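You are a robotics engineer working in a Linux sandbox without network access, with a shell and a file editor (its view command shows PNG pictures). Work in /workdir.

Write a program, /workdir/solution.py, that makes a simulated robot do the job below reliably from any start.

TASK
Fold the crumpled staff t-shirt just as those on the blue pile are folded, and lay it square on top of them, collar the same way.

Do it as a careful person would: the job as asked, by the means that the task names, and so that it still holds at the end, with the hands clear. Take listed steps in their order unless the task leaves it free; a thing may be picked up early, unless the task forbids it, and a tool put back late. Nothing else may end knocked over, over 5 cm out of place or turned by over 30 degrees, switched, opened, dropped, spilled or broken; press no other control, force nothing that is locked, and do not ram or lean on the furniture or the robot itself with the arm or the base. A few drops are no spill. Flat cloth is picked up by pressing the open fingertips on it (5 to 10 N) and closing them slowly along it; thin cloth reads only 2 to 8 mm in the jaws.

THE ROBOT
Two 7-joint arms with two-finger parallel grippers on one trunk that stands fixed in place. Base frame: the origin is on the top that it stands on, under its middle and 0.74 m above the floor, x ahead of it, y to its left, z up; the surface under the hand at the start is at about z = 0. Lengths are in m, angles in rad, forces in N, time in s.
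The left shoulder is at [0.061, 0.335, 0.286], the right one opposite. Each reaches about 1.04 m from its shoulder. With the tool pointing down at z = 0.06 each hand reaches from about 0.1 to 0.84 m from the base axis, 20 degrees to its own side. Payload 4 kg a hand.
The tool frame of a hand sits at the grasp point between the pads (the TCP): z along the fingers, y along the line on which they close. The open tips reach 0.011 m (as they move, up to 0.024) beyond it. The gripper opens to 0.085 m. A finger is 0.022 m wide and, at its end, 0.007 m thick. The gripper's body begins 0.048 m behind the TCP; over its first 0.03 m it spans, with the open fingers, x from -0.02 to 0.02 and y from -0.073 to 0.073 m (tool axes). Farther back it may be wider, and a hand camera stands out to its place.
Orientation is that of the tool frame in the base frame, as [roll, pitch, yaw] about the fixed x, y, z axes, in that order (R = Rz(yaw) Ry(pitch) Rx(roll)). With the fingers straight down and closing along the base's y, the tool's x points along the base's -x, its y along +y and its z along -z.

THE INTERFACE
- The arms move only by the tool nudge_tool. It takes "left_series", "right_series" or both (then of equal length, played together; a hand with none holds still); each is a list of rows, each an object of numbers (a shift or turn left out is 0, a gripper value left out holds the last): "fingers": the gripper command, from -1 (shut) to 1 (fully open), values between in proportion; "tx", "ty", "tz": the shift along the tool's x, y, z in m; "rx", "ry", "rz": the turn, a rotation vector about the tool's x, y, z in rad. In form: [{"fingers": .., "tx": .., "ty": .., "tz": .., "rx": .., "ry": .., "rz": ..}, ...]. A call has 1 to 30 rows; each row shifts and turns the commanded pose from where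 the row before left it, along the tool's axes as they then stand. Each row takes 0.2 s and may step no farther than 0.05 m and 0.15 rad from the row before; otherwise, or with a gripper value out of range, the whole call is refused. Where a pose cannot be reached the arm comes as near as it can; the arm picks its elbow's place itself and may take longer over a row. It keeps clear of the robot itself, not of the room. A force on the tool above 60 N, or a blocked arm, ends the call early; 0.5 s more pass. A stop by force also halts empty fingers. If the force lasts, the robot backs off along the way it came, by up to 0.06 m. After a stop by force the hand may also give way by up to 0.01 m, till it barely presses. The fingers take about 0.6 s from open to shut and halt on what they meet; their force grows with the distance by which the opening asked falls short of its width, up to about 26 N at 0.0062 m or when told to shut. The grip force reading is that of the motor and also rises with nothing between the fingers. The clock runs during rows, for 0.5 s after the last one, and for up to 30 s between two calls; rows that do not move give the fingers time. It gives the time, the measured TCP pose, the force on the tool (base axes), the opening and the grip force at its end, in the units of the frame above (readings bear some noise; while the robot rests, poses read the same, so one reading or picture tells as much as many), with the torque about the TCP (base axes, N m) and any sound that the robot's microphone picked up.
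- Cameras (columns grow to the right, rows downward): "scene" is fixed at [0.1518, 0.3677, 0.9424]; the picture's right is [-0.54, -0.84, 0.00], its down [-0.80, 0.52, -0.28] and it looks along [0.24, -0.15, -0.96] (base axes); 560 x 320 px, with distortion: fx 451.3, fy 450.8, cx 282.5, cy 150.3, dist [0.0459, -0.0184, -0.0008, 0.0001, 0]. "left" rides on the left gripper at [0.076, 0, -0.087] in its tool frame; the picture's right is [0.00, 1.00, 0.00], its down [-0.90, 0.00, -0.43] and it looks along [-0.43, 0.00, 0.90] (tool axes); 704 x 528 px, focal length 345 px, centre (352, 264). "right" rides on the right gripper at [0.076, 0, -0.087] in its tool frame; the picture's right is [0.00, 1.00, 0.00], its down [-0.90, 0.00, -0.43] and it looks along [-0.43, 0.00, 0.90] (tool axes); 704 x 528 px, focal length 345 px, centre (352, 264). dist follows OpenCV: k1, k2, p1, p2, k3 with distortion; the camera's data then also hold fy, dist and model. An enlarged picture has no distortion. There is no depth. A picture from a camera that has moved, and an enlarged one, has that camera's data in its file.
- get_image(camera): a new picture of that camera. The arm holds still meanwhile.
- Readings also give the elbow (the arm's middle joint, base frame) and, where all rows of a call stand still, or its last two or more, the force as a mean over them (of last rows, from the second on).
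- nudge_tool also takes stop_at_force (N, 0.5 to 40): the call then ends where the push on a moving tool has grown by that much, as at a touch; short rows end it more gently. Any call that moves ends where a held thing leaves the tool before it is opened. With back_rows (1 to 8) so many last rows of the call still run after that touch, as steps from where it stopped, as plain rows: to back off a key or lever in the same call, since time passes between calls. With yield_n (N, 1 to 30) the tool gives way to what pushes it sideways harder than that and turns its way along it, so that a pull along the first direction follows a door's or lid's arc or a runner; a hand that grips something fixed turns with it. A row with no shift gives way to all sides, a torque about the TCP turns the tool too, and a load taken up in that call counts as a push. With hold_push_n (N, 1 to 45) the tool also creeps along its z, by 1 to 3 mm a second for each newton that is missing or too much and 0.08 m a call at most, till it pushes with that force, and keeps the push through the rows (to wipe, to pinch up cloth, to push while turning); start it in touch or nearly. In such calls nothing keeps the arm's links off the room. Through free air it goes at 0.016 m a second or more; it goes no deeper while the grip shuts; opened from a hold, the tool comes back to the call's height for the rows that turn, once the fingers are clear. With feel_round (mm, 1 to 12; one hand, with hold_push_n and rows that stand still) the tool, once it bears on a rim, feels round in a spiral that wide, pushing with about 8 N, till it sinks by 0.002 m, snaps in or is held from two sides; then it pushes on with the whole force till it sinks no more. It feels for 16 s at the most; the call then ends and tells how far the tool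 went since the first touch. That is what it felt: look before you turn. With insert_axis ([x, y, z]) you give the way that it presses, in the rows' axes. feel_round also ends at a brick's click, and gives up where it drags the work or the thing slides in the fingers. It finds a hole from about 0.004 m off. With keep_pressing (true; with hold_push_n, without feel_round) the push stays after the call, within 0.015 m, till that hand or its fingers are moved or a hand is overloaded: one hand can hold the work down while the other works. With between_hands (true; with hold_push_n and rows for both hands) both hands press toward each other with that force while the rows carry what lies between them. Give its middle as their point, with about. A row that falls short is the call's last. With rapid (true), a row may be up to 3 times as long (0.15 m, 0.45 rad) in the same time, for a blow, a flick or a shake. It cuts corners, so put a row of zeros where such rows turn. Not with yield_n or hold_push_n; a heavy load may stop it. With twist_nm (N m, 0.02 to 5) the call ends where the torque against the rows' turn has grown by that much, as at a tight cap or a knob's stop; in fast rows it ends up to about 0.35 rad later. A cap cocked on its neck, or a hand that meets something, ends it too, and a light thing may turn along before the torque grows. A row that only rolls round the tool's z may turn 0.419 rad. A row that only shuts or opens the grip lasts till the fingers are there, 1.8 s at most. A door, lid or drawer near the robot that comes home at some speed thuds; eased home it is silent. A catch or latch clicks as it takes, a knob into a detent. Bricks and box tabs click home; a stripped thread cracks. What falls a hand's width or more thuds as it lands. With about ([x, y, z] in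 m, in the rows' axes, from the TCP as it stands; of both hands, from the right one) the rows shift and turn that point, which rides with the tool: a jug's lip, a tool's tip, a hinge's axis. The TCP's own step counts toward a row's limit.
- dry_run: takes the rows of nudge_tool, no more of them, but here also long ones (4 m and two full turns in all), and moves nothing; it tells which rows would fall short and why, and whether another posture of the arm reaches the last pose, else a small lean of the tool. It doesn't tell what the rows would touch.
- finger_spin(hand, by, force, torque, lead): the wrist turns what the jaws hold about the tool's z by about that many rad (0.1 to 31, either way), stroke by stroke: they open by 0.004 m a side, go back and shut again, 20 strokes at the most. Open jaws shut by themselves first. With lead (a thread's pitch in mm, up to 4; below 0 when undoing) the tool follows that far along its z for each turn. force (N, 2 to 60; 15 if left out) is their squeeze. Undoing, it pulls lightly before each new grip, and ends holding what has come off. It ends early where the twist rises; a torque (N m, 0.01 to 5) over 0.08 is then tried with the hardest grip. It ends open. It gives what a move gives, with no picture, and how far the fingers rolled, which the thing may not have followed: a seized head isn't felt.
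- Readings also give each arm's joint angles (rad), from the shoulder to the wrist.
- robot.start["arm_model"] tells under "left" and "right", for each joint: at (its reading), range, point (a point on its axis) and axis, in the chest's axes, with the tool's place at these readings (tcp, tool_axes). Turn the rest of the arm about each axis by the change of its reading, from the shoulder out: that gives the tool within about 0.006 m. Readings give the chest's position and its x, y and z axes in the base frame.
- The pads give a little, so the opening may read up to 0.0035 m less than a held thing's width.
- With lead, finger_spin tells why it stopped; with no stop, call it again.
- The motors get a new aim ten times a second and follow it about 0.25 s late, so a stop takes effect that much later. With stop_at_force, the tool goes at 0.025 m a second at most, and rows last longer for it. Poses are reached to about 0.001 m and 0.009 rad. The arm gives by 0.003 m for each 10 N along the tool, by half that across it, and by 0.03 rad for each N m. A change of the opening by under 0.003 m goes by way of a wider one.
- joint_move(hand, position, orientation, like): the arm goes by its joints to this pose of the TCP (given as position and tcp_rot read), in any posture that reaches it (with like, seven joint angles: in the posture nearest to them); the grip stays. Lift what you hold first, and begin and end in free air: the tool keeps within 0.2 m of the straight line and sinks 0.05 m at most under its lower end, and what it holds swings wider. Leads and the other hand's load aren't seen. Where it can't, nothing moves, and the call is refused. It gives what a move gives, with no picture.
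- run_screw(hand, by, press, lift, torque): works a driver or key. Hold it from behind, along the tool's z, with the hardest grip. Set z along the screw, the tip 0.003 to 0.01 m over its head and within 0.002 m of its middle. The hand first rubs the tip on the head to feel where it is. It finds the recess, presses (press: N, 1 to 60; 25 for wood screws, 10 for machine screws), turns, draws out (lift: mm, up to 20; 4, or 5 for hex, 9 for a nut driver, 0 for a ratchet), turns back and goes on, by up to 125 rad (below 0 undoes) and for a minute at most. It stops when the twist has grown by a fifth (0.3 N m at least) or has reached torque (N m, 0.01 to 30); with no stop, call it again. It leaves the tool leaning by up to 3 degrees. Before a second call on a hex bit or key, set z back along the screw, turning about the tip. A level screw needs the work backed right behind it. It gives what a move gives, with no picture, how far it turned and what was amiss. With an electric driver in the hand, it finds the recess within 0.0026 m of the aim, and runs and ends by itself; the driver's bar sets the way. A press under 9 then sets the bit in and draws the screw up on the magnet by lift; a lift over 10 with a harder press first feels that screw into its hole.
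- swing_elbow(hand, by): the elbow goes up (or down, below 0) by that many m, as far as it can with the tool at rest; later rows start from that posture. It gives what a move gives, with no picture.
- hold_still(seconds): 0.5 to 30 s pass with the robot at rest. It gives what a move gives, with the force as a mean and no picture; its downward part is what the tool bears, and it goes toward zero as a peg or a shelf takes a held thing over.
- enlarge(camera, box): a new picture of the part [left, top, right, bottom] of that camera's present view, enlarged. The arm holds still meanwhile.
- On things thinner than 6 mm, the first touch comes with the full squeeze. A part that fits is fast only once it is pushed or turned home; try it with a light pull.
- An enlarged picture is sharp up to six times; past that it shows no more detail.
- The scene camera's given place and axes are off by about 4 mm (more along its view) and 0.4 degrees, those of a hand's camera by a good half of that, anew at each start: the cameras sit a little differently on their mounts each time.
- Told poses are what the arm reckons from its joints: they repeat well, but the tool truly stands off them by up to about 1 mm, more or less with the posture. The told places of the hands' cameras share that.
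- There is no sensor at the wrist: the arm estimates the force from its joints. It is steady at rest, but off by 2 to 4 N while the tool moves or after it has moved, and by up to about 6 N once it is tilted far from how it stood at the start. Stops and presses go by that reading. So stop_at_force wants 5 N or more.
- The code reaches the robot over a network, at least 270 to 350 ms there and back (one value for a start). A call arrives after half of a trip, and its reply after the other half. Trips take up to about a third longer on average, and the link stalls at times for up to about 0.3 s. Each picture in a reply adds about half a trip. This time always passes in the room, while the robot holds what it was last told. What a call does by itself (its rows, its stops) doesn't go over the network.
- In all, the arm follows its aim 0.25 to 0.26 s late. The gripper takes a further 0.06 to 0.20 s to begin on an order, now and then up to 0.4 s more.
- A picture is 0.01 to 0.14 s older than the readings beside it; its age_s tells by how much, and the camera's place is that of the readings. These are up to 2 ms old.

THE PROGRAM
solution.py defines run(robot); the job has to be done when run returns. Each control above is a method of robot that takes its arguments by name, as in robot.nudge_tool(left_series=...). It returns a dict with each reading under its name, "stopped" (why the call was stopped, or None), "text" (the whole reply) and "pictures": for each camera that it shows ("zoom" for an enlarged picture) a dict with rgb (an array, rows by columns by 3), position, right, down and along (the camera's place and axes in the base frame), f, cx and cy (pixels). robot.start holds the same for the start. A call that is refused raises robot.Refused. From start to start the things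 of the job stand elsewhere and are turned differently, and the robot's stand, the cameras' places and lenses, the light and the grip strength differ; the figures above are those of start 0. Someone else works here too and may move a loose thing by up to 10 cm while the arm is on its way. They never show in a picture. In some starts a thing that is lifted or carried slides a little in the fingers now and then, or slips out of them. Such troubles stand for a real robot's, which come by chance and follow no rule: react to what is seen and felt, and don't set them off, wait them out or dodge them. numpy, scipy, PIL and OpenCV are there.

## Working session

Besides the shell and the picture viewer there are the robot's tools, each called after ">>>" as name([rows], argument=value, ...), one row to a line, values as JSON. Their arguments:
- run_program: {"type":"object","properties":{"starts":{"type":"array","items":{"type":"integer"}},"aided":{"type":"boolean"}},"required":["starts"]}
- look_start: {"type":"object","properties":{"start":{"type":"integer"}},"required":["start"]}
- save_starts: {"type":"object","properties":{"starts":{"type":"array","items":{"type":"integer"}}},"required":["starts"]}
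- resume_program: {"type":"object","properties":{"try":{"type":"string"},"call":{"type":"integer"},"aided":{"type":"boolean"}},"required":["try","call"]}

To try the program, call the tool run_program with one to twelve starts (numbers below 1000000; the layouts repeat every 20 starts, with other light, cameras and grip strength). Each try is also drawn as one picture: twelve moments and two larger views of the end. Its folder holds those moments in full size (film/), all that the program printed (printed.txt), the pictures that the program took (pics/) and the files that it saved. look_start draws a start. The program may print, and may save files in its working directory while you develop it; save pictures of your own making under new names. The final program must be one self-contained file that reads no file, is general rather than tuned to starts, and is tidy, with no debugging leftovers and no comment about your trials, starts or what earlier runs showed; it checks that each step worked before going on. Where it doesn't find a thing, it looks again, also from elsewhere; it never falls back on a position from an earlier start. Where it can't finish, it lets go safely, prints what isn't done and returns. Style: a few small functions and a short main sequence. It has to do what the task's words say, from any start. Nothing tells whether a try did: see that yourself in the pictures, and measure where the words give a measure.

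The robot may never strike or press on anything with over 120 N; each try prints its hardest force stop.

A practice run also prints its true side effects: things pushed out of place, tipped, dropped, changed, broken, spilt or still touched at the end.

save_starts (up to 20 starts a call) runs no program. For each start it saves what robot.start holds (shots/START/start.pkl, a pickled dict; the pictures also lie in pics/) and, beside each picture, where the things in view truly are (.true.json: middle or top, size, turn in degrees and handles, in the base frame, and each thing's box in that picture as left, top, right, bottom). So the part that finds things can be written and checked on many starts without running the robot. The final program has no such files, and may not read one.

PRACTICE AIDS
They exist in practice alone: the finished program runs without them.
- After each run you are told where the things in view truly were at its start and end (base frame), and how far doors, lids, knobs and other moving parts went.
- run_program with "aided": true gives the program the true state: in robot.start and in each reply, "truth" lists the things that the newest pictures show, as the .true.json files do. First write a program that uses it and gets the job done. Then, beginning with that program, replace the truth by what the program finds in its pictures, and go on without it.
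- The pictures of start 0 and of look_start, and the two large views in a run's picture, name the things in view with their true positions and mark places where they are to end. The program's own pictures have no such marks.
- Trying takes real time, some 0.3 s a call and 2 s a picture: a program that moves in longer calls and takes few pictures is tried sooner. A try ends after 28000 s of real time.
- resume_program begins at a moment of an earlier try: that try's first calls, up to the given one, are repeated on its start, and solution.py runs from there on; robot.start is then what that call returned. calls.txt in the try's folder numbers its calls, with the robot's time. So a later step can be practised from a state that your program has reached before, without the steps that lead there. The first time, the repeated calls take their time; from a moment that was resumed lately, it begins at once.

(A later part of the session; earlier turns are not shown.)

View /workdir/dev/o.png

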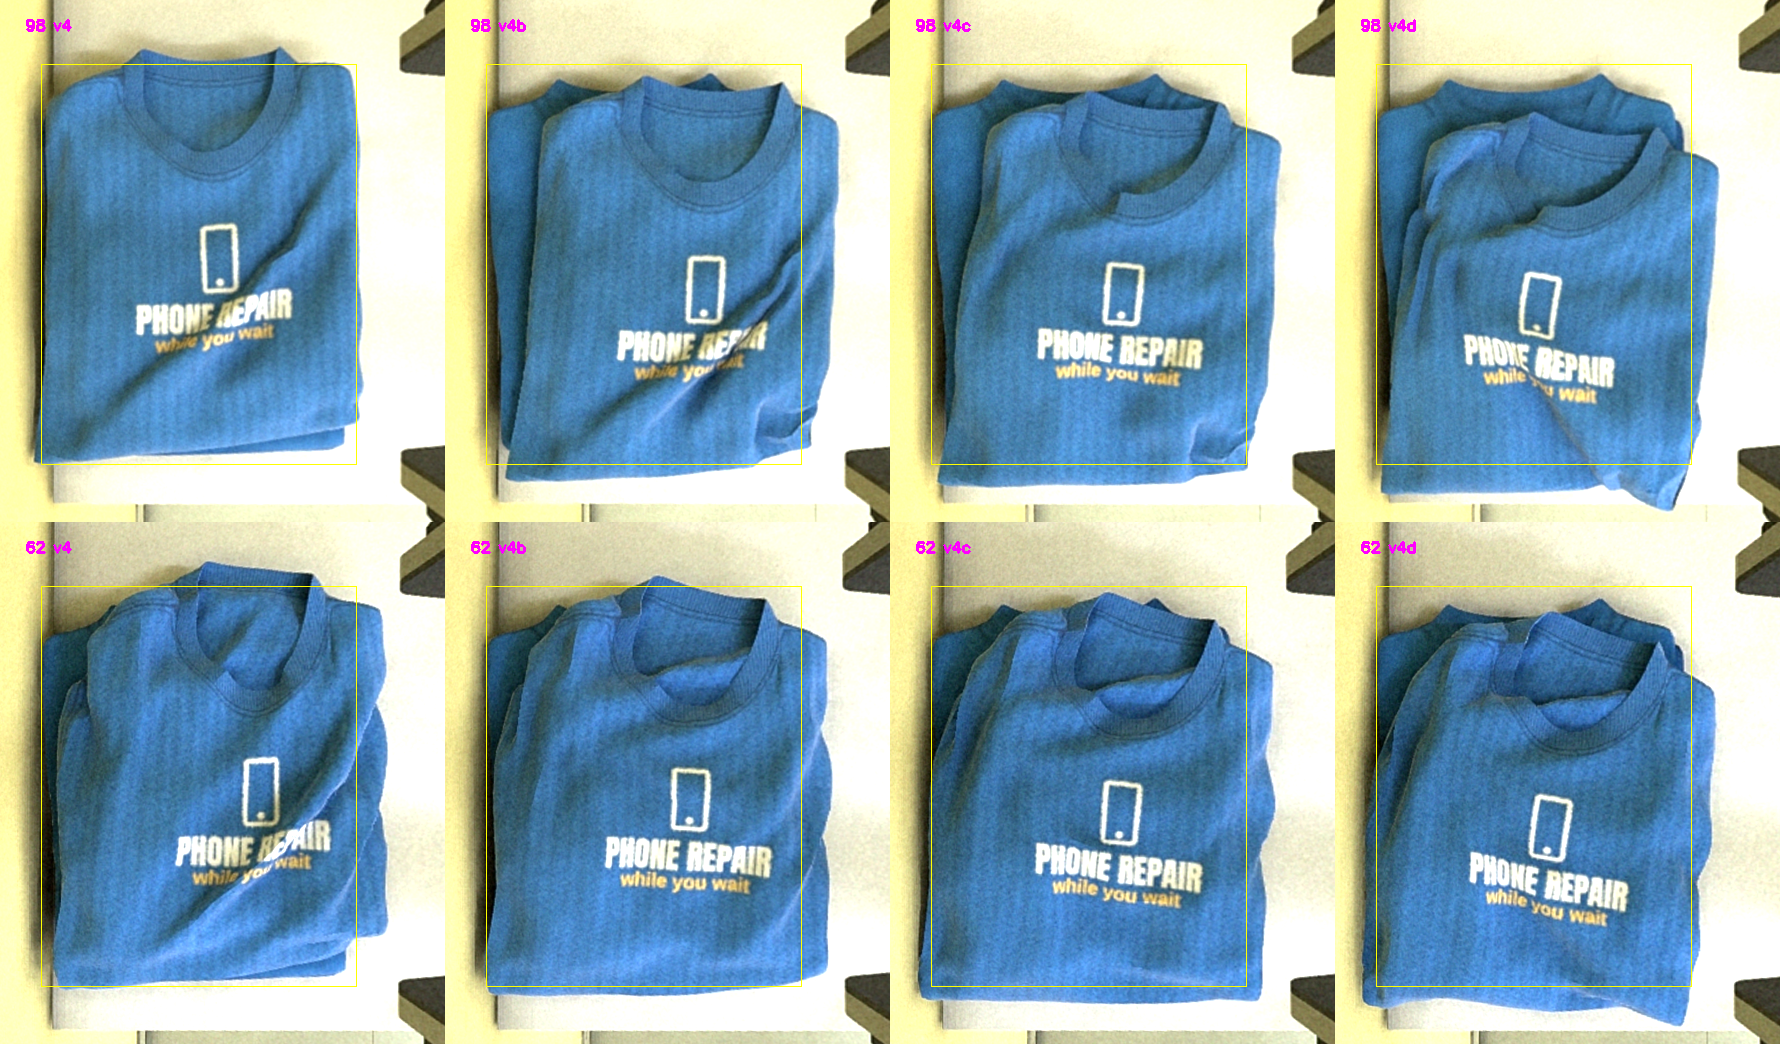

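```bash
cd /workdir/dev; cat final.py
```

```text
"""Fold the crumpled staff t-shirt like those on the blue pile and lay it square on top of them.

The shirt is pulled round by a shoulder, turned face up, hung from one side and laid down so that
both sides fold under, folded across, drawn onto the pile and pulled square. Lengths are in m;
angles are in degrees, and a heading is an angle about the base's z, counted from its x.
"""
from collections import namedtuple
from contextlib import suppress

import cv2
import numpy as np
from scipy import ndimage
from scipy.spatial.transform import Rotation

BOTH = ('left', 'right')
SHOULDER = {'left': np.array([0.061, 0.335, 0.286]), 'right': np.array([0.061, -0.335, 0.286])}
HAND_CAMERA = np.array([0.076, 0, -0.087])
WALLS = np.array([0.645, 0.945])
CELL = 0.002                # step of outlines and of maps of the table
NECK_WIDTH = 0.152          # between the tips of the collar
STRIP_X, STRIP_Y = 0.32, 0.02   # where the near shoulder of the folded strip is laid
GRIP_MARGIN = 0.025
K = dict(bias=0.016, bow=0.053, zd=0.062, a=42, s=0.008, short=0.018, gap=0.031, ur=0.04, dr2=0.018, wl=-0.02, wr=-0.007, seam=0.064, hem=0.095, ul=0.125, dl=0.005, least=0.0031, push=5.5, lag=0.015, s2=0.028, taut=1.7, rl=0.002, rr=0.006)

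Pile = namedtuple('Pile', 'origin heading length width top logo pattern')
Top = namedtuple('Top', 'fold corner aside overhang ridge')


class Setback(Exception):
    """A step did not work out."""


# Geometry

def way(heading):
    return np.array([np.cos(np.radians(heading)), np.sin(np.radians(heading))])


def heading_of(v):
    return float(np.degrees(np.arctan2(v[1], v[0])))


def turned(heading):
    return np.column_stack([way(heading), way(heading + 90)])


def nearest_turn(heading, to, period=180):
    return (heading - to + period / 2) % period - period / 2 + to


def at_height(point, z):
    return np.array([point[0], point[1], z], float)


def distance(a, b):
    return np.linalg.norm(np.subtract(a, b), axis=-1)


def cross(a, b):
    return a[..., 0] * b[..., 1] - a[..., 1] * b[..., 0]


def on_pile(pile, u, v):
    """The point u from the pile's folded edge toward its collar and v to the left of its middle."""
    return pile.origin + np.stack([u, v], -1) @ turned(pile.heading).T


def tool(camera, tilt=0.0, toward=None):
    """Fingers down with the camera toward a heading, the tips then tilted toward it or another."""
    axis = at_height(way((camera if toward is None else toward) - 90), 0)
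    down = Rotation.from_euler('xz', [180, camera], degrees=True)
    return (Rotation.from_rotvec(np.radians(tilt) * axis) * down).as_matrix()


def upright(hand, point, camera, least=0):
    """The least tilted tool that reaches a point of the table with its camera clear of the walls."""
    tcp = at_height(point, 0.03)
    for tilt in range(least, 55, 2):
        pose = tool(camera, tilt)
        clear = ((tcp + pose @ HAND_CAMERA)[:2] < WALLS - 0.036).all()
        if clear and distance(tcp - 0.31 * pose[:, 2], SHOULDER[hand]) < 0.715:
            return pose
    raise Setback('the place to take hold of is out of reach')


def touch_height(pose):
    """Height of the TCP over a surface that the fingertips touch."""
    return 0.003 - 0.0235 * pose[2, 2] + 0.011 * abs(pose[2, 0])


PARK = ((0.46, -0.08, 0.3), tool(35))
TABLE_VIEWS = [((0.48, 0.32, 0.46), tool(0, 3)), ((0.48, 0.44, 0.44), tool(0, 3)), ((0.44, 0.24, 0.4), tool(0, 12))]


# Pictures

def project(picture, points, z):
    d = np.concatenate([points, np.full(points.shape[:-1] + (1,), z)], -1) - picture['position']
    flat = np.stack([d @ picture['right'], d @ picture['down']], -1) / np.maximum(d @ picture['along'], 1e-6)[..., None]
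    return (flat * picture['f'] + [picture['cx'] - 0.5, picture['cy'] - 0.5]).astype(np.float32)


def to_table(picture, pixels, z):
    flat = (pixels + 0.5 - [picture['cx'], picture['cy']]) / picture['f']
    rays = picture['along'] + flat[:, :1] * picture['right'] + flat[:, 1:] * picture['down']
    return (picture['position'] + rays * (z - picture['position'][2]) / np.minimum(rays[:, 2:], -1e-6))[:, :2]


def grid(origin, heading, us, vs):
    return origin + np.stack(np.meshgrid(us, vs, indexing='ij'), -1) @ turned(heading).T


def square(centre, heading, half):
    ticks = np.arange(-round(half / CELL), round(half / CELL) + 1) * CELL
    return grid(centre, heading, ticks, ticks)


def sample(picture, image, points, z):
    """The values that an image of the picture's size has at points of the plane z."""
    return cv2.remap(image.astype(np.float32), project(picture, points, z), None, cv2.INTER_LINEAR)


def colours(picture):
    """Red, green and blue, each relative to the pale table."""
    rgb = cv2.GaussianBlur(picture['rgb'].astype(np.float32), (0, 0), 0.8) + 1
    top, low = rgb.max(2), rgb.min(2)
    pale = (top - low < 0.3 * top) & (top > np.median(top)) & (top < 250)
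    white = np.median(rgb[pale], axis=0) if pale.sum() > 500 else top.max()
    return np.moveaxis(rgb / white, 2, 0)


def blue_mask(picture):
    r, g, b = colours(picture)
    blue = ((b - r) / (r + g + b + 0.05) > 0.14) & (b - g > 0.25 * (b - r))
    return cv2.morphologyEx(blue.astype(np.uint8), cv2.MORPH_OPEN, np.ones((2, 2), np.uint8))


def contours(mask):
    found = cv2.findContours(mask, cv2.RETR_EXTERNAL, cv2.CHAIN_APPROX_NONE)[0]
    return [c for c in found if cv2.contourArea(c) > 1500]


def cloth_mask(picture):
    """The blue cloth together with what is printed on it."""
    blue = blue_mask(picture)
    return cv2.drawContours(np.zeros_like(blue), contours(blue), -1, 1, -1)


def ink_image(picture):
    """How much print each pixel shows, from 0 to 1."""
    r, _, b = colours(picture)
    cloth = cv2.erode(cloth_mask(picture), np.ones((7, 7), np.uint8)) > 0
    if not cloth.any():
        return np.zeros_like(r)
    plain = np.median((r / b)[cloth])
    return np.clip((r / b - plain - 0.12) / (0.75 - plain), 0, 1) * (cloth & (r > 1.3 * np.median(r[cloth])))


def ink_map(picture, points, z):
    return cv2.GaussianBlur(sample(picture, ink_image(picture), points, z), (0, 0), 2.0)


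def find_logo(picture, z, pattern, centre, half):
    """Place and heading of the chest print near a point, and how well it matches, from 0 to 1."""
    points = square(centre, 0, half)
    ink, size = ink_map(picture, points, z), len(pattern)

    def match(heading):
        turn = cv2.getRotationMatrix2D((size // 2, size // 2), float(heading), 1)
        score = cv2.matchTemplate(ink, cv2.warpAffine(pattern, turn, pattern.shape), cv2.TM_CCORR)
        return score.max(), heading, np.unravel_index(score.argmax(), score.shape)

    rough = max(match(heading) for heading in range(-180, 180, 6))[1]
    score, heading, (i, j) = max(match(rough + d) for d in np.arange(-4, 4.1, 0.5))
    norm = np.linalg.norm(ink[i:i + size, j:j + size]) * np.linalg.norm(pattern) + 1e-6
    return points[i + size // 2, j + size // 2], heading, score / norm


# Outlines

def area(outline):
    return cross(outline, np.roll(outline, -1, 0)).sum() / 2


def outlines(picture, z, without=None):
    """Evenly spaced, anticlockwise outlines of the blue things on the plane z, leaving out a pile."""
    mask = blue_mask(picture)
    if without:
        box = on_pile(without, np.array([-0.03, -0.03, 1, 1]) * without.length, np.array([-1, 1, 1, -1]) * 0.53 * without.width)
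        pixels = np.vstack([project(picture, box, height) for height in (0, without.top)])
        cv2.fillConvexPoly(mask, cv2.convexHull(pixels.clip(-5000, 5000).astype(np.int32)), 0)
    found = []
    for contour in contours(mask):
        line = to_table(picture, ndimage.gaussian_filter1d(contour[:, 0].astype(float), 1.0, axis=0, mode='wrap'), z)
        if np.abs(line).max() < 2:
            line = np.vstack([line, line[:1]])[::1 if area(line) > 0 else -1]
            run = np.r_[0, np.cumsum(distance(line[1:], line[:-1]))]
            found.append(np.column_stack([np.interp(np.arange(0, run[-1], CELL), run, axis) for axis in line.T]))
    return found


def shirt_outline(picture, pile, z=0.008):
    found = outlines(picture, z, pile)
    if not found or max(map(area, found)) < 0.04:
        raise Setback('the shirt is not in view')
    return max(found, key=area)


def turning(outline, span=7):
    back, ahead = outline - np.roll(outline, span, 0), np.roll(outline, -span, 0) - outline
    return np.degrees(np.arctan2(cross(back, ahead), (back * ahead).sum(1)))


def corners(outline, least=35):
    turn = turning(outline)
    return np.flatnonzero((turn > least) & (turn == ndimage.maximum_filter1d(turn, 15, mode='wrap')))


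def inward(outline, k, span=8):
    return way(heading_of(outline[(k + span) % len(outline)] - outline[k - span]) + 90)


def walk(outline, k, sense, reach, sharp=90):
    """The index that lies `reach` from k along an outline, or a sharp corner before that."""
    turn, n = turning(outline, 6), len(outline)
    for step in range(1, n):
        m = (k + sense * step) % n
        if distance(outline[m], outline[k]) >= reach or (step > 12 and turn[m] > max(sharp, turn[(m + sense) % n])):
            break
    return m


def neck_misfit(outline, i, j):
    """How unlike a neckline the outline is between two corners."""
    arc = outline[np.arange(i, i + (j - i) % len(outline) + 1) % len(outline)]
    chord = distance(arc[0], arc[-1])
    if not (0.11 < chord < 0.19 and len(arc) < 110):
        return np.inf
    along = (arc[-1] - arc[0]) / chord
    t, depth = (arc - arc[0]) @ along / chord, cross(along, arc - arc[0])
    bow = np.clip(4 * t * (1 - t), 0, None) ** 0.8
    sag = bow @ depth / (bow @ bow)
    blunt = np.clip(70 - turning(outline)[[i, j]], 0, None) / 20
    return ((chord - NECK_WIDTH) / 0.015) ** 2 + ((sag - 0.023) / 0.008) ** 2 + np.mean((depth - sag * bow) ** 2) / 0.002 ** 2 + blunt @ blunt


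def find_neck(picture, pile):
    """The shirt's outline and the indices of the two tips of its collar."""
    outline = shirt_outline(picture, pile)
    tips = corners(outline)
    misfit, i, j = min(((neck_misfit(outline, i, j), i, j) for i in tips for j in tips), default=(np.inf, 0, 0))
    log('neck', misfit, outline[i], outline[j])
    if misfit > 15:
        raise Setback('the collar is not in view')
    return outline, i, j


# Motion

class Arms:
    """Moves the hands through poses given in the base frame."""

    def __init__(self, robot):
        self.robot, self.place, self.pose = robot, {}, {}
        self.note(robot.start, BOTH)

    def note(self, reply, hands):
        self.reply = reply
        for hand in hands:
            self.place[hand] = np.array(reply[hand + '_position'], float)
            self.pose[hand] = Rotation.from_euler('xyz', reply[hand + '_tcp_rot']).as_matrix()

    def holds(self, hand, thick=0.0007):
        return thick < self.reply[hand + '_opening'] < 0.015

    def check_hold(self, hands):
        for hand in hands:
            if not self.holds(hand):
                raise Setback(f'the {hand} hand holds no cloth')

    def rows(self, hand, steps):
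        place, pose, rows = self.place[hand], self.pose[hand], []
        for to, turn, *fingers in steps:
            values = [*pose.T @ (to - place), *Rotation.from_matrix(pose.T @ turn).as_rotvec(), *fingers]
            rows.append(dict(zip(('tx', 'ty', 'tz', 'rx', 'ry', 'rz', 'fingers'), map(float, values))))
            place, pose = to, turn
        return rows

    def play(self, steps, **options):
        n = len(next(iter(steps.values())))
        for part in np.array_split(range(n), -(-n // 18)):
            series = {hand + '_series': self.rows(hand, [steps[hand][i] for i in part]) for hand in steps}
            self.note(self.robot.nudge_tool(**series, **options), steps)
            if self.reply['stopped']:
                raise Setback(self.reply['stopped'])

    def move(self, stride=0.045, push=None, **routes):
        """Takes each hand, in step with the other, through its (place, pose[, fingers]) waypoints."""
        steps = {hand: [(self.place[hand], self.pose[hand])] for hand in routes}
        for goals in zip(*routes.values()):
            legs = [(np.subtract(goal[0], steps[hand][-1][0]), Rotation.from_matrix(goal[1] @ steps[hand][-1][1].T).as_rotvec())
                    for hand, goal in zip(routes, goals)]
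            n = int(np.ceil(max(max(1, np.linalg.norm(shift) / stride, np.linalg.norm(turn) / stride / 3.1) for shift, turn in legs)))
            for hand, goal, (shift, turn) in zip(routes, goals, legs):
                place, pose = steps[hand][-1][:2]
                steps[hand] += [(place + shift * k / n, Rotation.from_rotvec(turn * k / n).as_matrix() @ pose, *goal[2:]) for k in range(1, n + 1)]
        self.play({hand: steps[hand][1:] for hand in routes}, **({'hold_push_n': push} if push else {}))
        for hand in routes:
            if distance(self.place[hand], steps[hand][-1][0]) > 0.01: log('SHORT', hand, distance(self.place[hand], steps[hand][-1][0]))
            if distance(self.place[hand], steps[hand][-1][0]) > 0.05:
                raise Setback(f'the {hand} hand did not get there')

    def push(self, hand):
        return -np.dot(self.reply[hand + '_force'], self.pose[hand][:, 2])

    def press(self, hands, force):
        """Sinks the fingertips until they bear with a force; returns what that force reads as."""
        push = force + float(np.clip(np.mean([self.push(hand) for hand in hands]), 0, 3))
        for _ in range(4):
            self.move(push=push, **{hand: [self.off(hand, 0)] * 3 for hand in hands})
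            if min(map(self.push, hands)) > push - 2:
                break
        return push

    def carry(self, pairs, stride=0.045):
        """Moves both hands, with the cloth in them, through pairs of waypoints."""
        left, right = zip(*pairs)
        self.move(stride, left=left, right=right)
        self.check_hold(BOTH)

    def off(self, hand, shift, *fingers):
        """The waypoint that lies `shift` from where a hand is now."""
        return (self.place[hand] + shift, self.pose[hand], *fingers)

    def repose(self, hand, place, pose):
        """Goes to a pose by the joints, ending with the elbow up and the wrist untwisted."""
        wrist = place - 0.31 * pose[:, 2] - SHOULDER[hand]
        like = [float(np.arctan2(wrist[1], wrist[0])) * (-1 if hand == 'left' else 1), 0.3, 0, 1.6, 0, 1.2, 0]
        orientation = Rotation.from_matrix(pose).as_euler('xyz').tolist()
        self.note(self.robot.joint_move(hand=hand, position=list(place), orientation=orientation, like=like), [hand])

    def picture(self, hand='left'):
        return self.robot.get_image(camera=hand)['pictures'][hand]


def look(arms, views, find, *args):
    """Looks from one view after another until `find` makes out what it is after."""
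    if distance(arms.place['right'], PARK[0]) > 0.02:
        arms.move(right=[arms.off('right', [0, 0, 0.06]), PARK])
    for place, pose in views:
        arms.move(left=[arms.off('left', [0, 0, 0.06 * (arms.place['left'][2] < 0.25)]), (place, pose, 1)])
< truncated lines 353-437 >
...p(local[local[:, 0] > end, 1]) > np.ptp(local[local[:, 0] < -end, 1]):
        heading += 180
    heading = nearest_turn(heading, 0, 360)
    log('pile', top, middle, size, heading)
    if not (0.01 < top < 0.15 and area(outline) > 0.85 * size[0] * size[1]):
        raise Setback('the pile is not clearly in view')
    logo = middle_of_ink(picture, points, top)
    pattern = ink_map(picture, square(logo, heading, 0.1), top)
    return Pile(middle - way(heading) * max(size) / 2, heading, max(size), min(size), top, logo, pattern)


def find_pile_again(picture, pile):
    logo, heading, match = find_logo(picture, pile.top, pile.pattern, pile.logo, 0.24)
    log('again', logo, heading, match)
    if match < 0.8:
        raise Setback('the pile is not in view')
    return pile._replace(origin=logo + turned(heading - pile.heading) @ (pile.origin - pile.logo), heading=heading, logo=logo)


def pile_views(pile):
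    return views_over(on_pile(pile, pile.length / 2, 0))


def survey_pile(arms):
    arms.repose('right', *PARK)
    arms.repose('left', *TABLE_VIEWS[1])
    centre = look(arms, TABLE_VIEWS[1::-1], spot_pile)
    log('spot', centre)
    over, beside = views_over(centre)
    other = look(arms, [beside], dict)
    return look(arms, [over], measure_pile, other, centre)


# The steps of the job

def bring_round(arms, pile):
    """Draws the shirt by its far shoulder until the collar lies where both hands reach it."""
    arms.repose('left', *TABLE_VIEWS[1])
    outline, i, j = look(arms, TABLE_VIEWS[1:] + TABLE_VIEWS[:1], find_neck, pile)
    heading = heading_of(outline[i] - outline[j]) + 26
    point = outline[walk(outline, i, -1, 0.07, 45)] + turned(heading) @ [-0.022, -0.008]
    pose, end = upright('left', point, heading, 16), upright('left', (0.55, 0), heading - 50, 10)
    pinch(arms, left=(point, pose, -way(heading)))
    arms.move(0.035, left=[(at_height(point - 0.012, 0.08), pose), ((0.55, 0.05, 0.06), end), ((0.55, 0.03, touch_height(end) + 0.006), end)])
    arms.check_hold(['left'])
    arms.move(left=[arms.off('left', 0, -0.2)])


def turn_over(arms, pile):
    """Lifts the shirt by its shoulders and lays it down face up; returns where the near collar tip should lie."""
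    outline, i, j = look(arms, TABLE_VIEWS, find_neck, pile)
    k = walk(outline, j, 1, K['ul'], 80)
    left, left_heading = outline[k] + K['dl'] * inward(outline, k), heading_of(-inward(outline, k, 12))
    right_heading = heading_of(outline[j] - outline[i]) - 115
    right = outline[i] + turned(right_heading) @ [-K['dr2'], -K['ur']]
    arms.repose('right', *PARK)
    pinch(arms, left=(left, upright('left', left, left_heading), -way(left_heading)),
          right=(right, upright('right', right, right_heading), -way(right_heading)))
    span = distance(left, right)

    def pair(point, heading, z, left_tilt, right_tilt, rise=0.015):
        return (at_height(point + span * way(heading + 90), z), tool(heading, left_tilt)), (at_height(point, z + rise), tool(heading, right_tilt))

    arms.carry([pair(right - [0.02, 0], 5, 0.12, 15, 15, 0.005), pair((0.52, 0.15), 15, 0.4, 25, 45)])
    arms.carry([pair((0.55, 0.25), 25, 0.69, 40, 85), pair((0.58, 0.35), 42, 0.7, 38, 90)])
    arms.carry([pair((0.58, 0.35), 45, 0.66, 32, 88), pair((0.55, 0.14), 58, 0.42, 15, 75), pair((0.575, 0.26), 58, 0.25, -5, 65, 0.01)], 0.04)
    arms.carry([pair((0.574, 0.17), 66, 0.15, 12, 62, 0), pair((0.573, 0.09), 74, 0.045, 40, 60, 0), pair((0.572, 0.06), 74, 0.032, 45, 58, 0)], K['s2'])
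    tip = arms.place['left'][:2] + (K['ul'] + 0.003) * way(-44)
    back = at_height(-0.03 * way(72), 0.005)
    arms.move(**{hand: [arms.off(hand, 0, -0.1), arms.off(hand, back, -0.1), (arms.place[hand] + back + [0, 0, 0.09], pose)]
                 for hand, pose in (('left', tool(40, 10)), ('right', tool(60, 40)))})
    return tip


def find_tip(picture, pile, expected):
    """The outline of the shirt lying face up and the index of its near collar tip, or None if that is rolled in."""
    outline = shirt_outline(picture, pile)
    match = find_logo(picture, 0.012, pile.pattern, outline.mean(0), 0.25)
    log('logo', match)
    if match[2] < 0.5:
        raise Setback('the front of the shirt is not in view')
    tips = [k for k in corners(outline, 50) if distance(outline[k], expected) < 0.055]
    log('tips', expected, [(outline[k], turning(outline)[k]) for k in tips])
    return outline, min(tips, key=lambda k: distance(outline[k], expected), default=None)


def draw_taut(arms):
    """Draws the left hand away from the right until the cloth between them pulls; returns how far apart they are."""
    pulls = []
    for step in [0] + [0.01] * 8:
        arms.move(left=[arms.off('left', [0, step, 0])] * 4)
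        pulls.append(arms.reply['right_force'][1])
        log('   T', arms.reply['right_force'][1], arms.reply['left_force'][1])
        if pulls[-1] > min(pulls) + K['taut']:
            break
    return arms.place['left'][1] - arms.place['right'][1]


def fold_sides(arms, pile, expected):
    """Hangs the shirt from its near fold line and lays it down so that both sides fold under."""
    outline, tip = look(arms, TABLE_VIEWS, find_tip, pile, expected)
    if tip is None:
        tip = distance(outline, expected).argmin()
    seam = outline[walk(outline, tip, -1, K['seam'])]
    down = heading_of(way(heading_of(seam - outline[tip]) - 68) + way(75))
    k = walk(outline, np.argmax(outline @ way(115)), -1, K['hem'])
    shoulder, hem = seam + 0.02 * way(down), outline[k] + 0.022 * inward(outline, k)
    log('s3', outline[tip], shoulder, down, hem)
    if hem[0] > 0.57 or hem[1] - shoulder[1] < 0.2:
        raise Setback('the hem is not in view')
    arms.repose('right', *PARK)
    pinch(arms, left=(hem, tool(nearest_turn(heading_of(inward(outline, k, 12)), 60)), inward(outline, k)),
          right=(shoulder, tool(nearest_turn(down, 70)), way(down)))

    def pair(span, left, right, left_tilt, right_tilt, toward, ease=0):
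        return (((left[0], STRIP_Y + span - ease * K['rl'], left[1]), tool(90, left_tilt, 0)),
                ((right[0], STRIP_Y + ease * K['rr'], right[1]), tool(90, right_tilt, toward)))

    arms.carry([[arms.off(hand, [0, 0, 0.06]) for hand in BOTH], pair(0.52, (0.42, 0.3), (0.42, 0.3), 15, 20, 40), pair(0.56, (0.42, 0.57), (0.42, 0.57), 32, 45, 40)])
    span, x, h, wl, wr = draw_taut(arms), STRIP_X, STRIP_X + K['bias'], pile.width + K['wl'], pile.width + K['wr']
    arms.carry([pair(span, (h + 0.045, wl + 0.265), (x + 0.06, wr + 0.265), 28, 40, 40), pair(span, (h + wl - 0.02, wl), (x + wr - 0.02, wr), 35, 35, 20)], 0.035)
    arms.carry([pair(span, (h + 0.02, 0.075), (x + 0.02, 0.055), 25, 25, 0, 0.6), pair(span, (h, 0.065), (x, 0.045), 25, 25, 0, 1.5)], 0.035)
    arms.move(**{hand: [arms.off(hand, 0, -0.4), arms.off(hand, [-0.02, 0, 0.03], -0.4)] for hand in BOTH})


def find_fold_line(picture, pile):
    """The two ends of the line across the strip that brings its hem end under its collar end."""
    outline = shirt_outline(picture, pile, 0.012)
    x, along = outline[:, 0], outline[:, 1] - outline[:, 1].min()
    shoulder, middle, hem = (x[abs(along - at) < 0.015] for at in (0.08, pile.length + K['s'], 0.6))
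    if len(hem) == 0 or abs(np.ptp(middle) - pile.width + 0.02) > 0.05:
        raise Setback('the sides are not folded under')
    slant = np.clip((hem.min() - shoulder.min() - K['lag']) / 0.52, -0.07, 0.07) * np.ptp(middle) / 2
    y = outline[:, 1].min() + pile.length + K['s']
    log('strip', y, middle.min(), middle.max(), 'slant', slant, shoulder.min() - middle.min(), hem.min() - middle.min(), find_logo(picture, 0.015, pile.pattern, np.array([middle.mean(), y - 0.15]), 0.2))
    return np.array([middle.min() + GRIP_MARGIN, y + slant]), np.array([middle.max() - GRIP_MARGIN, y - slant])


def fold_onto_pile(arms, pile):
    """Lifts the strip at its fold line so that the hem folds under, and draws it onto the pile."""
    near, far = look(arms, TABLE_VIEWS, find_fold_line, pile)
    (x, y), span, tilt = near, distance(near, far), 20 + 400 * max(0, far[0] - 0.56)
    arms.repose('right', *PARK)
    arms.repose('left', (0.48, 0.4, 0.35), tool(0, 10))
    pinch(arms, 0.004, K['least'], left=(far, tool(0, tilt), way(180)), right=(near, upright('right', near, 30, 10), way(0)))

    def pair(point, heading, z):
        left = tool(heading, tilt + 3 - min(heading, 40) / 4, heading - np.interp(point[1], [0.1, 0.4], [30, 0]))
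        right = tool(max(heading, 15), np.interp(point[1], [0.28, 0.4, 0.56], [15, 22, 50]), min(75 + 0.6 * heading, 92))
        return (at_height(point + span * way(heading), z), left), (at_height(point, z), right)

    arms.carry([pair((x, y - 0.03), 0, 0.07), pair((x, y - 0.16), 0, 0.225), pair((x, y - 0.25), 0, 0.225)], 0.035)
    arms.carry([pair((x, 0.28), 0, 0.225), pair((x, 0.38), 0, 0.225), pair((x, 0.55), 0, 0.085)], 0.035)
    arms.carry([pair((x - 0.06, 0.55), 12, 0.085), pair((0.228, 0.55), 36, 0.085), pair((0.225, 0.55), K['a'], 0.085)], 0.025)
    arms.move(right=[arms.off('right', 0, -0.4), arms.off('right', [0, 0, 0.02] - 0.05 * arms.pose['right'][:, 2], -0.3),
                     ((0.35, 0.42, 0.15), tool(60, 35, 90), 1), ((0.44, 0.2, 0.3), tool(50, 20)), PARK])
    start, goal = arms.place['left'][:2], on_pile(pile, K['short'], pile.width / 2 - K['gap'])
    bow = K['bow'] * way(heading_of(goal - start) - 90)
    arms.move(0.025, left=[(at_height(start + f * (goal - start) + 4 * f * (1 - f) * bow, pile.top + K['zd']), tool(K['a'] + (90 - K['a']) * f, 15 + 31 * f * f, K['a'] + (100 - K['a']) * f))
                           for f in np.linspace(0, 1, 8)[1:]])
    arms.check_hold(['left'])
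    arms.move(left=[arms.off('left', 0, -0.5), arms.off('left', [0, 0, 0.02] - 0.05 * arms.pose['left'][:, 2], -0.3),
                    (at_height(on_pile(pile, 0.09, 0), pile.top + 0.18), tool(90, 15), 1)])


def folded_edge(picture, pile, v):
    """How far inside the pile's folded edge that of the shirt on top of it lies, at v from the middle."""
    us, z = np.arange(-0.06, 0.085, 0.001), pile.top + 0.01
    points = grid(pile.origin, pile.heading, us, v + np.arange(-0.03, 0.03, 0.001))
    depth = np.cumsum(sample(picture, cloth_mask(picture), points, z) > 0.5, 0)
    outer = us[np.argmax(depth > 0, 0)].mean()
    plain = (depth > 4) & (sample(picture, ndimage.maximum_filter(ink_image(picture), 9), points, z) < 0.1)
    step = ndimage.gaussian_filter(np.log(sample(picture, picture['rgb'][..., 1:].sum(2), points, z) + 10), (0.8, 2), order=(1, 0)) * plain
    step = np.clip(step - ndimage.median_filter(step, (15, 1)), -0.01, 0.02)
    rows, columns = np.indices(step.shape)
    lines = np.max([ndimage.map_coordinates(step, [rows + slope * (columns - columns.mean()), columns], order=1).mean(1) for slope in np.arange(-0.35, 0.15, 0.02)], 0)
    sharp = np.flatnonzero((lines > 0.0135) & (lines == ndimage.maximum_filter1d(lines, 9)))
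    log('edge', v, outer, us[sharp], lines[sharp], lines.max())
    return us[sharp[0]] if len(sharp) and outer > -0.008 else outer


def ridge(picture, pile):
    """How strongly the top of the pile is streaked from its far folded corner to its near shoulder."""
    points, z = grid(pile.origin, pile.heading, np.arange(0.04, 0.25, CELL), np.arange(-0.11, 0.11, CELL)), pile.top + 0.02
    plain = sample(picture, ndimage.maximum_filter(ink_image(picture), 9), points, z) < 0.03
    light = np.log(sample(picture, colours(picture)[2], points, z) + 0.02)
    du, dv = np.gradient(ndimage.gaussian_filter(light * plain, 1.5) / (ndimage.gaussian_filter(plain * 1.0, 1.5) + 1e-4))
    return 1e4 * np.mean((du * dv)[ndimage.minimum_filter(plain, 5)])


def measure_top(picture, pile):
    """How the shirt lies on the pile."""
    outline = min(outlines(picture, pile.top + 0.01), key=lambda line: distance(line.mean(0), pile.logo))
    u, v = ((outline - pile.origin) @ turned(pile.heading)).T
    fold = folded_edge(picture, pile, 0.05 - pile.width / 2)
    side = [v[abs(u - fold - along) < 0.01].min(initial=0) for along in np.arange(0.03, 0.3, 0.02)]
    overhang = max(-u.min(), u.max() - pile.length, -v.min() - pile.width / 2)
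    logo = find_logo(picture, pile.top + 0.02, pile.pattern, pile.logo, 0.2)
    top = Top(fold, side[0], -np.median(side[6:]) - pile.width / 2, overhang, ridge(picture, pile))
    log('top', np.array(top), 'over', -u.min(), u.max() - pile.length, -v.min() - pile.width / 2, v.max() - pile.width / 2, logo[0] - pile.logo, logo[1:])
    return top


def slide(arms, pile, pose, fingers, place, shift):
    """Presses the fingertips on the shirt on the pile at a place and slides it along, both in the pile's axes."""
    down = at_height(on_pile(pile, *place), pile.top + 0.013 + touch_height(pose))
    arms.move(left=[(down + [0, 0, 0.06], pose, fingers), (down, pose)])
    push = arms.press(['left'], K['push'])
    arms.move(0.004, push, left=[arms.off('left', at_height(turned(pile.heading) @ shift, 0))])
    arms.move(left=[arms.off('left', -0.04 * pose[:, 2])])


def square_up(arms, pile):
    """Slides the shirt into line with the pile, which also draws out the ridge left by the move."""
    top = look(arms, pile_views(pile), measure_top, pile)
    for _ in range(3):
        if top.aside > 0.016:
            slide(arms, pile, tool(120, 32), 0.2, (top.fold + 0.21, pile.width / 2 - 0.048 - top.aside), (0, top.aside - 0.004))
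        elif top.fold < -0.018:
            slide(arms, pile, tool(90, 15), 0.2, (top.fold + 0.25, 0), (-top.fold, 0))
        elif top.fold > 0.016 or (top.ridge > 2 and top.fold > -0.008):
            place = (top.fold + 0.038, max(top.corner + 0.035, 0.025 - pile.width / 2))
            slide(arms, pile, tool(90, 15, 135), -0.4, place, (-np.clip(top.fold, 0.012, 0.06), 0))
        else:
            break
        top = look(arms, pile_views(pile), measure_top, pile)
    return top


def persist(arms, step, *args):
    """Does a step, and after a setback lets go and does it again from a new look."""
    for _ in range(3):
        try:
            return step(arms, *args)
        except (Setback, arms.robot.Refused) as setback:
            trouble = f"{step.__name__.replace('_', ' ')}: {setback}"
            log('SETBACK', trouble)
            let_go(arms)
    raise Setback(trouble)


def run(robot):
    arms = Arms(robot)
    try:
        pile = persist(arms, survey_pile)
        persist(arms, bring_round, pile)
        tip = persist(arms, turn_over, pile)
        persist(arms, fold_sides, pile, tip)
        pile = persist(arms, look, pile_views(pile), find_pile_again, pile)
        persist(arms, fold_onto_pile, pile)
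        top = persist(arms, square_up, pile)
        if max(abs(top.fold), top.overhang) > 0.025:
            raise Setback('its edges are out of line')
    except Setback as setback:
        print(f'Not done: the shirt does not lie neatly folded on the pile ({setback}).')
```

```bash
cd /workdir/dev; cat devtail.py; cat mk.sh; cat mkvars.py; cat rep.sh; cat both.sh; ls /workdir/runs | tail -30
```

```text
# ---- development only ----
import pickle, time, sys
T0 = time.time(); LOG = open('log.txt', 'w')
np.set_printoptions(precision=4, suppress=True, legacy='1.25')
def log(*a): print(*[round(float(x), 4) if isinstance(x, (float, np.floating)) else x for x in a], file=LOG, flush=True)
def callers():
    f, out = sys._getframe(2), []
    while f: out.append(f.f_code.co_name); f = f.f_back
    return out
_note, _picture, _run, COUNT = Arms.note, Arms.picture, run, {}
def note(s, r, hands):
    _note(s, r, hands); c = [n for n in callers() if n not in ('play', 'move', 'carry', 'press', 'persist', 'run', '<dictcomp>')][:2]
    log(f"  [{'/'.join(c)}] real {time.time() - T0:.0f} t {r['t']}", *[f"| {h[0]} {r[h + '_position']} F {r[h + '_force']} o {r[h + '_opening']} q {np.round(r[h + '_joint angles'], 1).tolist()}" for h in hands], r.get('stopped') or '')
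def picture(s, hand='left'):
    c = callers(); r = s.robot.get_image(camera=hand); pic = r['pictures'][hand]
    step = next((n for n in c if n in TAGS), 'again'); tag = ('h' if 'pinch' in c else 'v') + TAGS.get(step, 'p')
    COUNT[tag] = COUNT.get(tag, -1) + 1; tag += 'abcdefghijklmnop'[COUNT[tag]] if COUNT[tag] else ''
    pickle.dump(dict(pic=pic, truth=r.get('truth')), open(f'p_{tag}_{hand}.pkl', 'wb')); log('  pic', tag)
    for t in r.get('truth') or []:
        if 'neck' in t: log('    truth', {k: t[k] for k in ('own_corners', 'neck', 'top_z', 'lies_open')})
    return pic
TAGS = dict(survey_pile='s', bring_round='0', turn_over='1', fold_sides='2', fold_onto_pile='3', square_up='4')
Arms.note, Arms.picture = note, picture
def run(robot):
    key = min(STARTS, key=lambda k: np.linalg.norm(np.array(STARTS[k]) - np.r_[robot.start['left_position'], robot.start['right_position']]))
    V = VARS[list(STARTS).index(key) % len(VARS)]; log(V); K.update(V)
    try: _run(robot)
    except SystemExit: pass
cd /workdir/dev; cat final.py devtail.py vars.py > ../solution.py
import pickle,sys
S={}
for s in map(int,sys.argv[1].split(',')):
    st=pickle.load(open(f'/workdir/shots/{s}/start.pkl','rb')); S[s]=list(st['left_position'])+list(st['right_position'])
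open('vars.py','w').write(f'STARTS = {S}\nVARS = {sys.argv[2]}\n')
for d in $(ls -d ../runs/$1_start* | sort -V); do echo == $d $(head -1 $d/log.txt) T: $(grep '^   T' $d/log.txt | awk '{printf "%.1f ", $2}') $(cat $d/printed.txt); grep -E '^(strip|top|SETB|tips)' $d/log.txt | sed 's/array//g' | cut -c1-200; done
python3 t4.py $1 'v3,v4,v4*' $2 0.0016 1; cp o.png o1.png;  python3 t4.py $1 'v3,v4,v4*' $3 0.0016 1; python3 -c "
import cv2,numpy as np; cv2.imwrite('o.png',np.hstack([cv2.imread('o1.png'),cv2.imread('o.png')]))"
025_start73
025_start74
025_start75
025_start76
025_start77
025_start78
026_start79
026_start81
026_start82
026_start83
026_start84
026_start85
026_start86
026_start87
026_start88
026_start89
026_start90
026_start91
028_start101
028_start102
028_start103
028_start104
028_start92
028_start93
028_start94
028_start95
028_start96
028_start97
028_start98
028_start99
```

```bash
cd /workdir/dev; sed -n 345,442p final.py
```

```text
def look(arms, views, find, *args):
    """Looks from one view after another until `find` makes out what it is after."""
    if distance(arms.place['right'], PARK[0]) > 0.02:
        arms.move(right=[arms.off('right', [0, 0, 0.06]), PARK])
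    for place, pose in views:
        arms.move(left=[arms.off('left', [0, 0, 0.06 * (arms.place['left'][2] < 0.25)]), (place, pose, 1)])
        arms.seen = arms.picture()
        try:
            return find(arms.seen, *args)
        except Setback as setback:
            trouble = setback
    raise trouble


def has_moved(before, now, point, z):
    """Whether the cloth round a point lies otherwise in one picture than in another."""
    points = square(point, 0, 0.06)
    clear = [sample(p, colours(p).max(0) > 0.25, points, z) > 0.99 for p in (before, now)]
    cloth = [sample(p, cloth_mask(p), points, z)[clear[0] & clear[1]] > 0.5 for p in (before, now)]
    log('moved', len(cloth[0]), np.mean(cloth[0] != cloth[1]))
    return len(cloth[0]) > 500 and np.mean(cloth[0] != cloth[1]) > 0.35


def pinch(arms, floor=0.0, thick=0.0026, **grips):
    """Pinches up the cloth at each hand's (point, pose, way further in).

    A hand with less than `thick` in it tries again further in.
    """
    hands = list(grips)
    for further in (0, 0.005, 0.012):
        down = {hand: at_height(point + further * onward, floor + touch_height(pose) - 0.002) - 0.006 * pose[:, 2]
                for hand, (point, pose, onward) in grips.items()}
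        if further:
            arms.move(**{hand: [arms.off(hand, 0, 0)] for hand in grips})
        arms.move(**{hand: [(down[hand] + [0, 0, 0.03 if further else 0.1], grips[hand][1], 0)] for hand in grips})
        if not further and has_moved(arms.seen, arms.picture(hands[0]), grips[hands[0]][0], floor + 0.01):
            raise Setback('the shirt has moved')
        arms.move(**{hand: [(down[hand], grips[hand][1], 0)] for hand in grips})
        push = arms.press(grips, 6.5)
        for series in (0, -1 / 3), (-2 / 3, -1):
            arms.move(push=push, **{hand: [arms.off(hand, 0, fingers) for fingers in series] for hand in grips})
        grips = {hand: grips[hand] for hand in grips if not arms.holds(hand, thick)}
        if not grips:
            break
    arms.check_hold(hands)


def let_go(arms):
    """Lowers whatever the hands hold, opens them and lifts them clear."""
    arms.note(arms.robot.hold_still(seconds=0.5), BOTH)
    holding = [hand for hand in BOTH if arms.holds(hand)]
    with suppress(Setback):
        if holding:
            arms.move(**{hand: [arms.off(hand, [0, 0, min(0, 0.11 - arms.place[hand][2])])] for hand in holding})
    with suppress(Setback):
        arms.move(**{hand: [arms.off(hand, 0, -0.4)] * 2 + [arms.off(hand, [0, 0, max(0, 0.2 - arms.place[hand][2])])] for hand in BOTH})


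# The pile

def views_over(centre):
    return [(at_height(centre + [0, -0.057], 0.39), tool(90, 12)), (at_height(centre + [0.1, -0.057], 0.39), tool(90, 12))]


def middle_of_ink(picture, points, z):
    ink = ink_map(picture, points, z)
    if ink.sum() < 50:
        raise Setback('no printed shirt is in view')
    return np.tensordot(ink, points, 2) / ink.sum()


def spot_pile(picture):
    """Roughly where the pile is: it is the blue thing that shows the most print."""
    found = outlines(picture, 0.04)
    if len(found) < 2:
        raise Setback('the pile is not in view')
    boxes = [(outline.min(0) + outline.max(0)) / 2 for outline in found]
    return max(boxes, key=lambda centre: ink_map(picture, square(centre, 0, 0.1), 0.04).sum())


def measure_pile(picture, other, centre):
    """Height, edges and print of the pile, from two pictures taken over it."""
    points = square(centre, 0, 0.14)
    low, high = (middle_of_ink(picture, points, z) - middle_of_ink(other, points, z) for z in (0.02, 0.06))
    top = 0.02 + 0.04 * (low @ (low - high)) / ((low - high) @ (low - high))
    outline = min(outlines(picture, top), key=lambda line: distance(line.mean(0), centre))
    middle, size, heading = cv2.minAreaRect(outline.astype(np.float32))
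    heading += 90 * (size[1] > size[0])
    local = (outline - middle) @ turned(heading)
    end = max(size) / 2 - 0.01
    if np.ptp(local[local[:, 0] > end, 1]) > np.ptp(local[local[:, 0] < -end, 1]):
        heading += 180
    heading = nearest_turn(heading, 0, 360)
    log('pile', top, middle, size, heading)
    if not (0.01 < top < 0.15 and area(outline) > 0.85 * size[0] * size[1]):
        raise Setback('the pile is not clearly in view')
    logo = middle_of_ink(picture, points, top)
```

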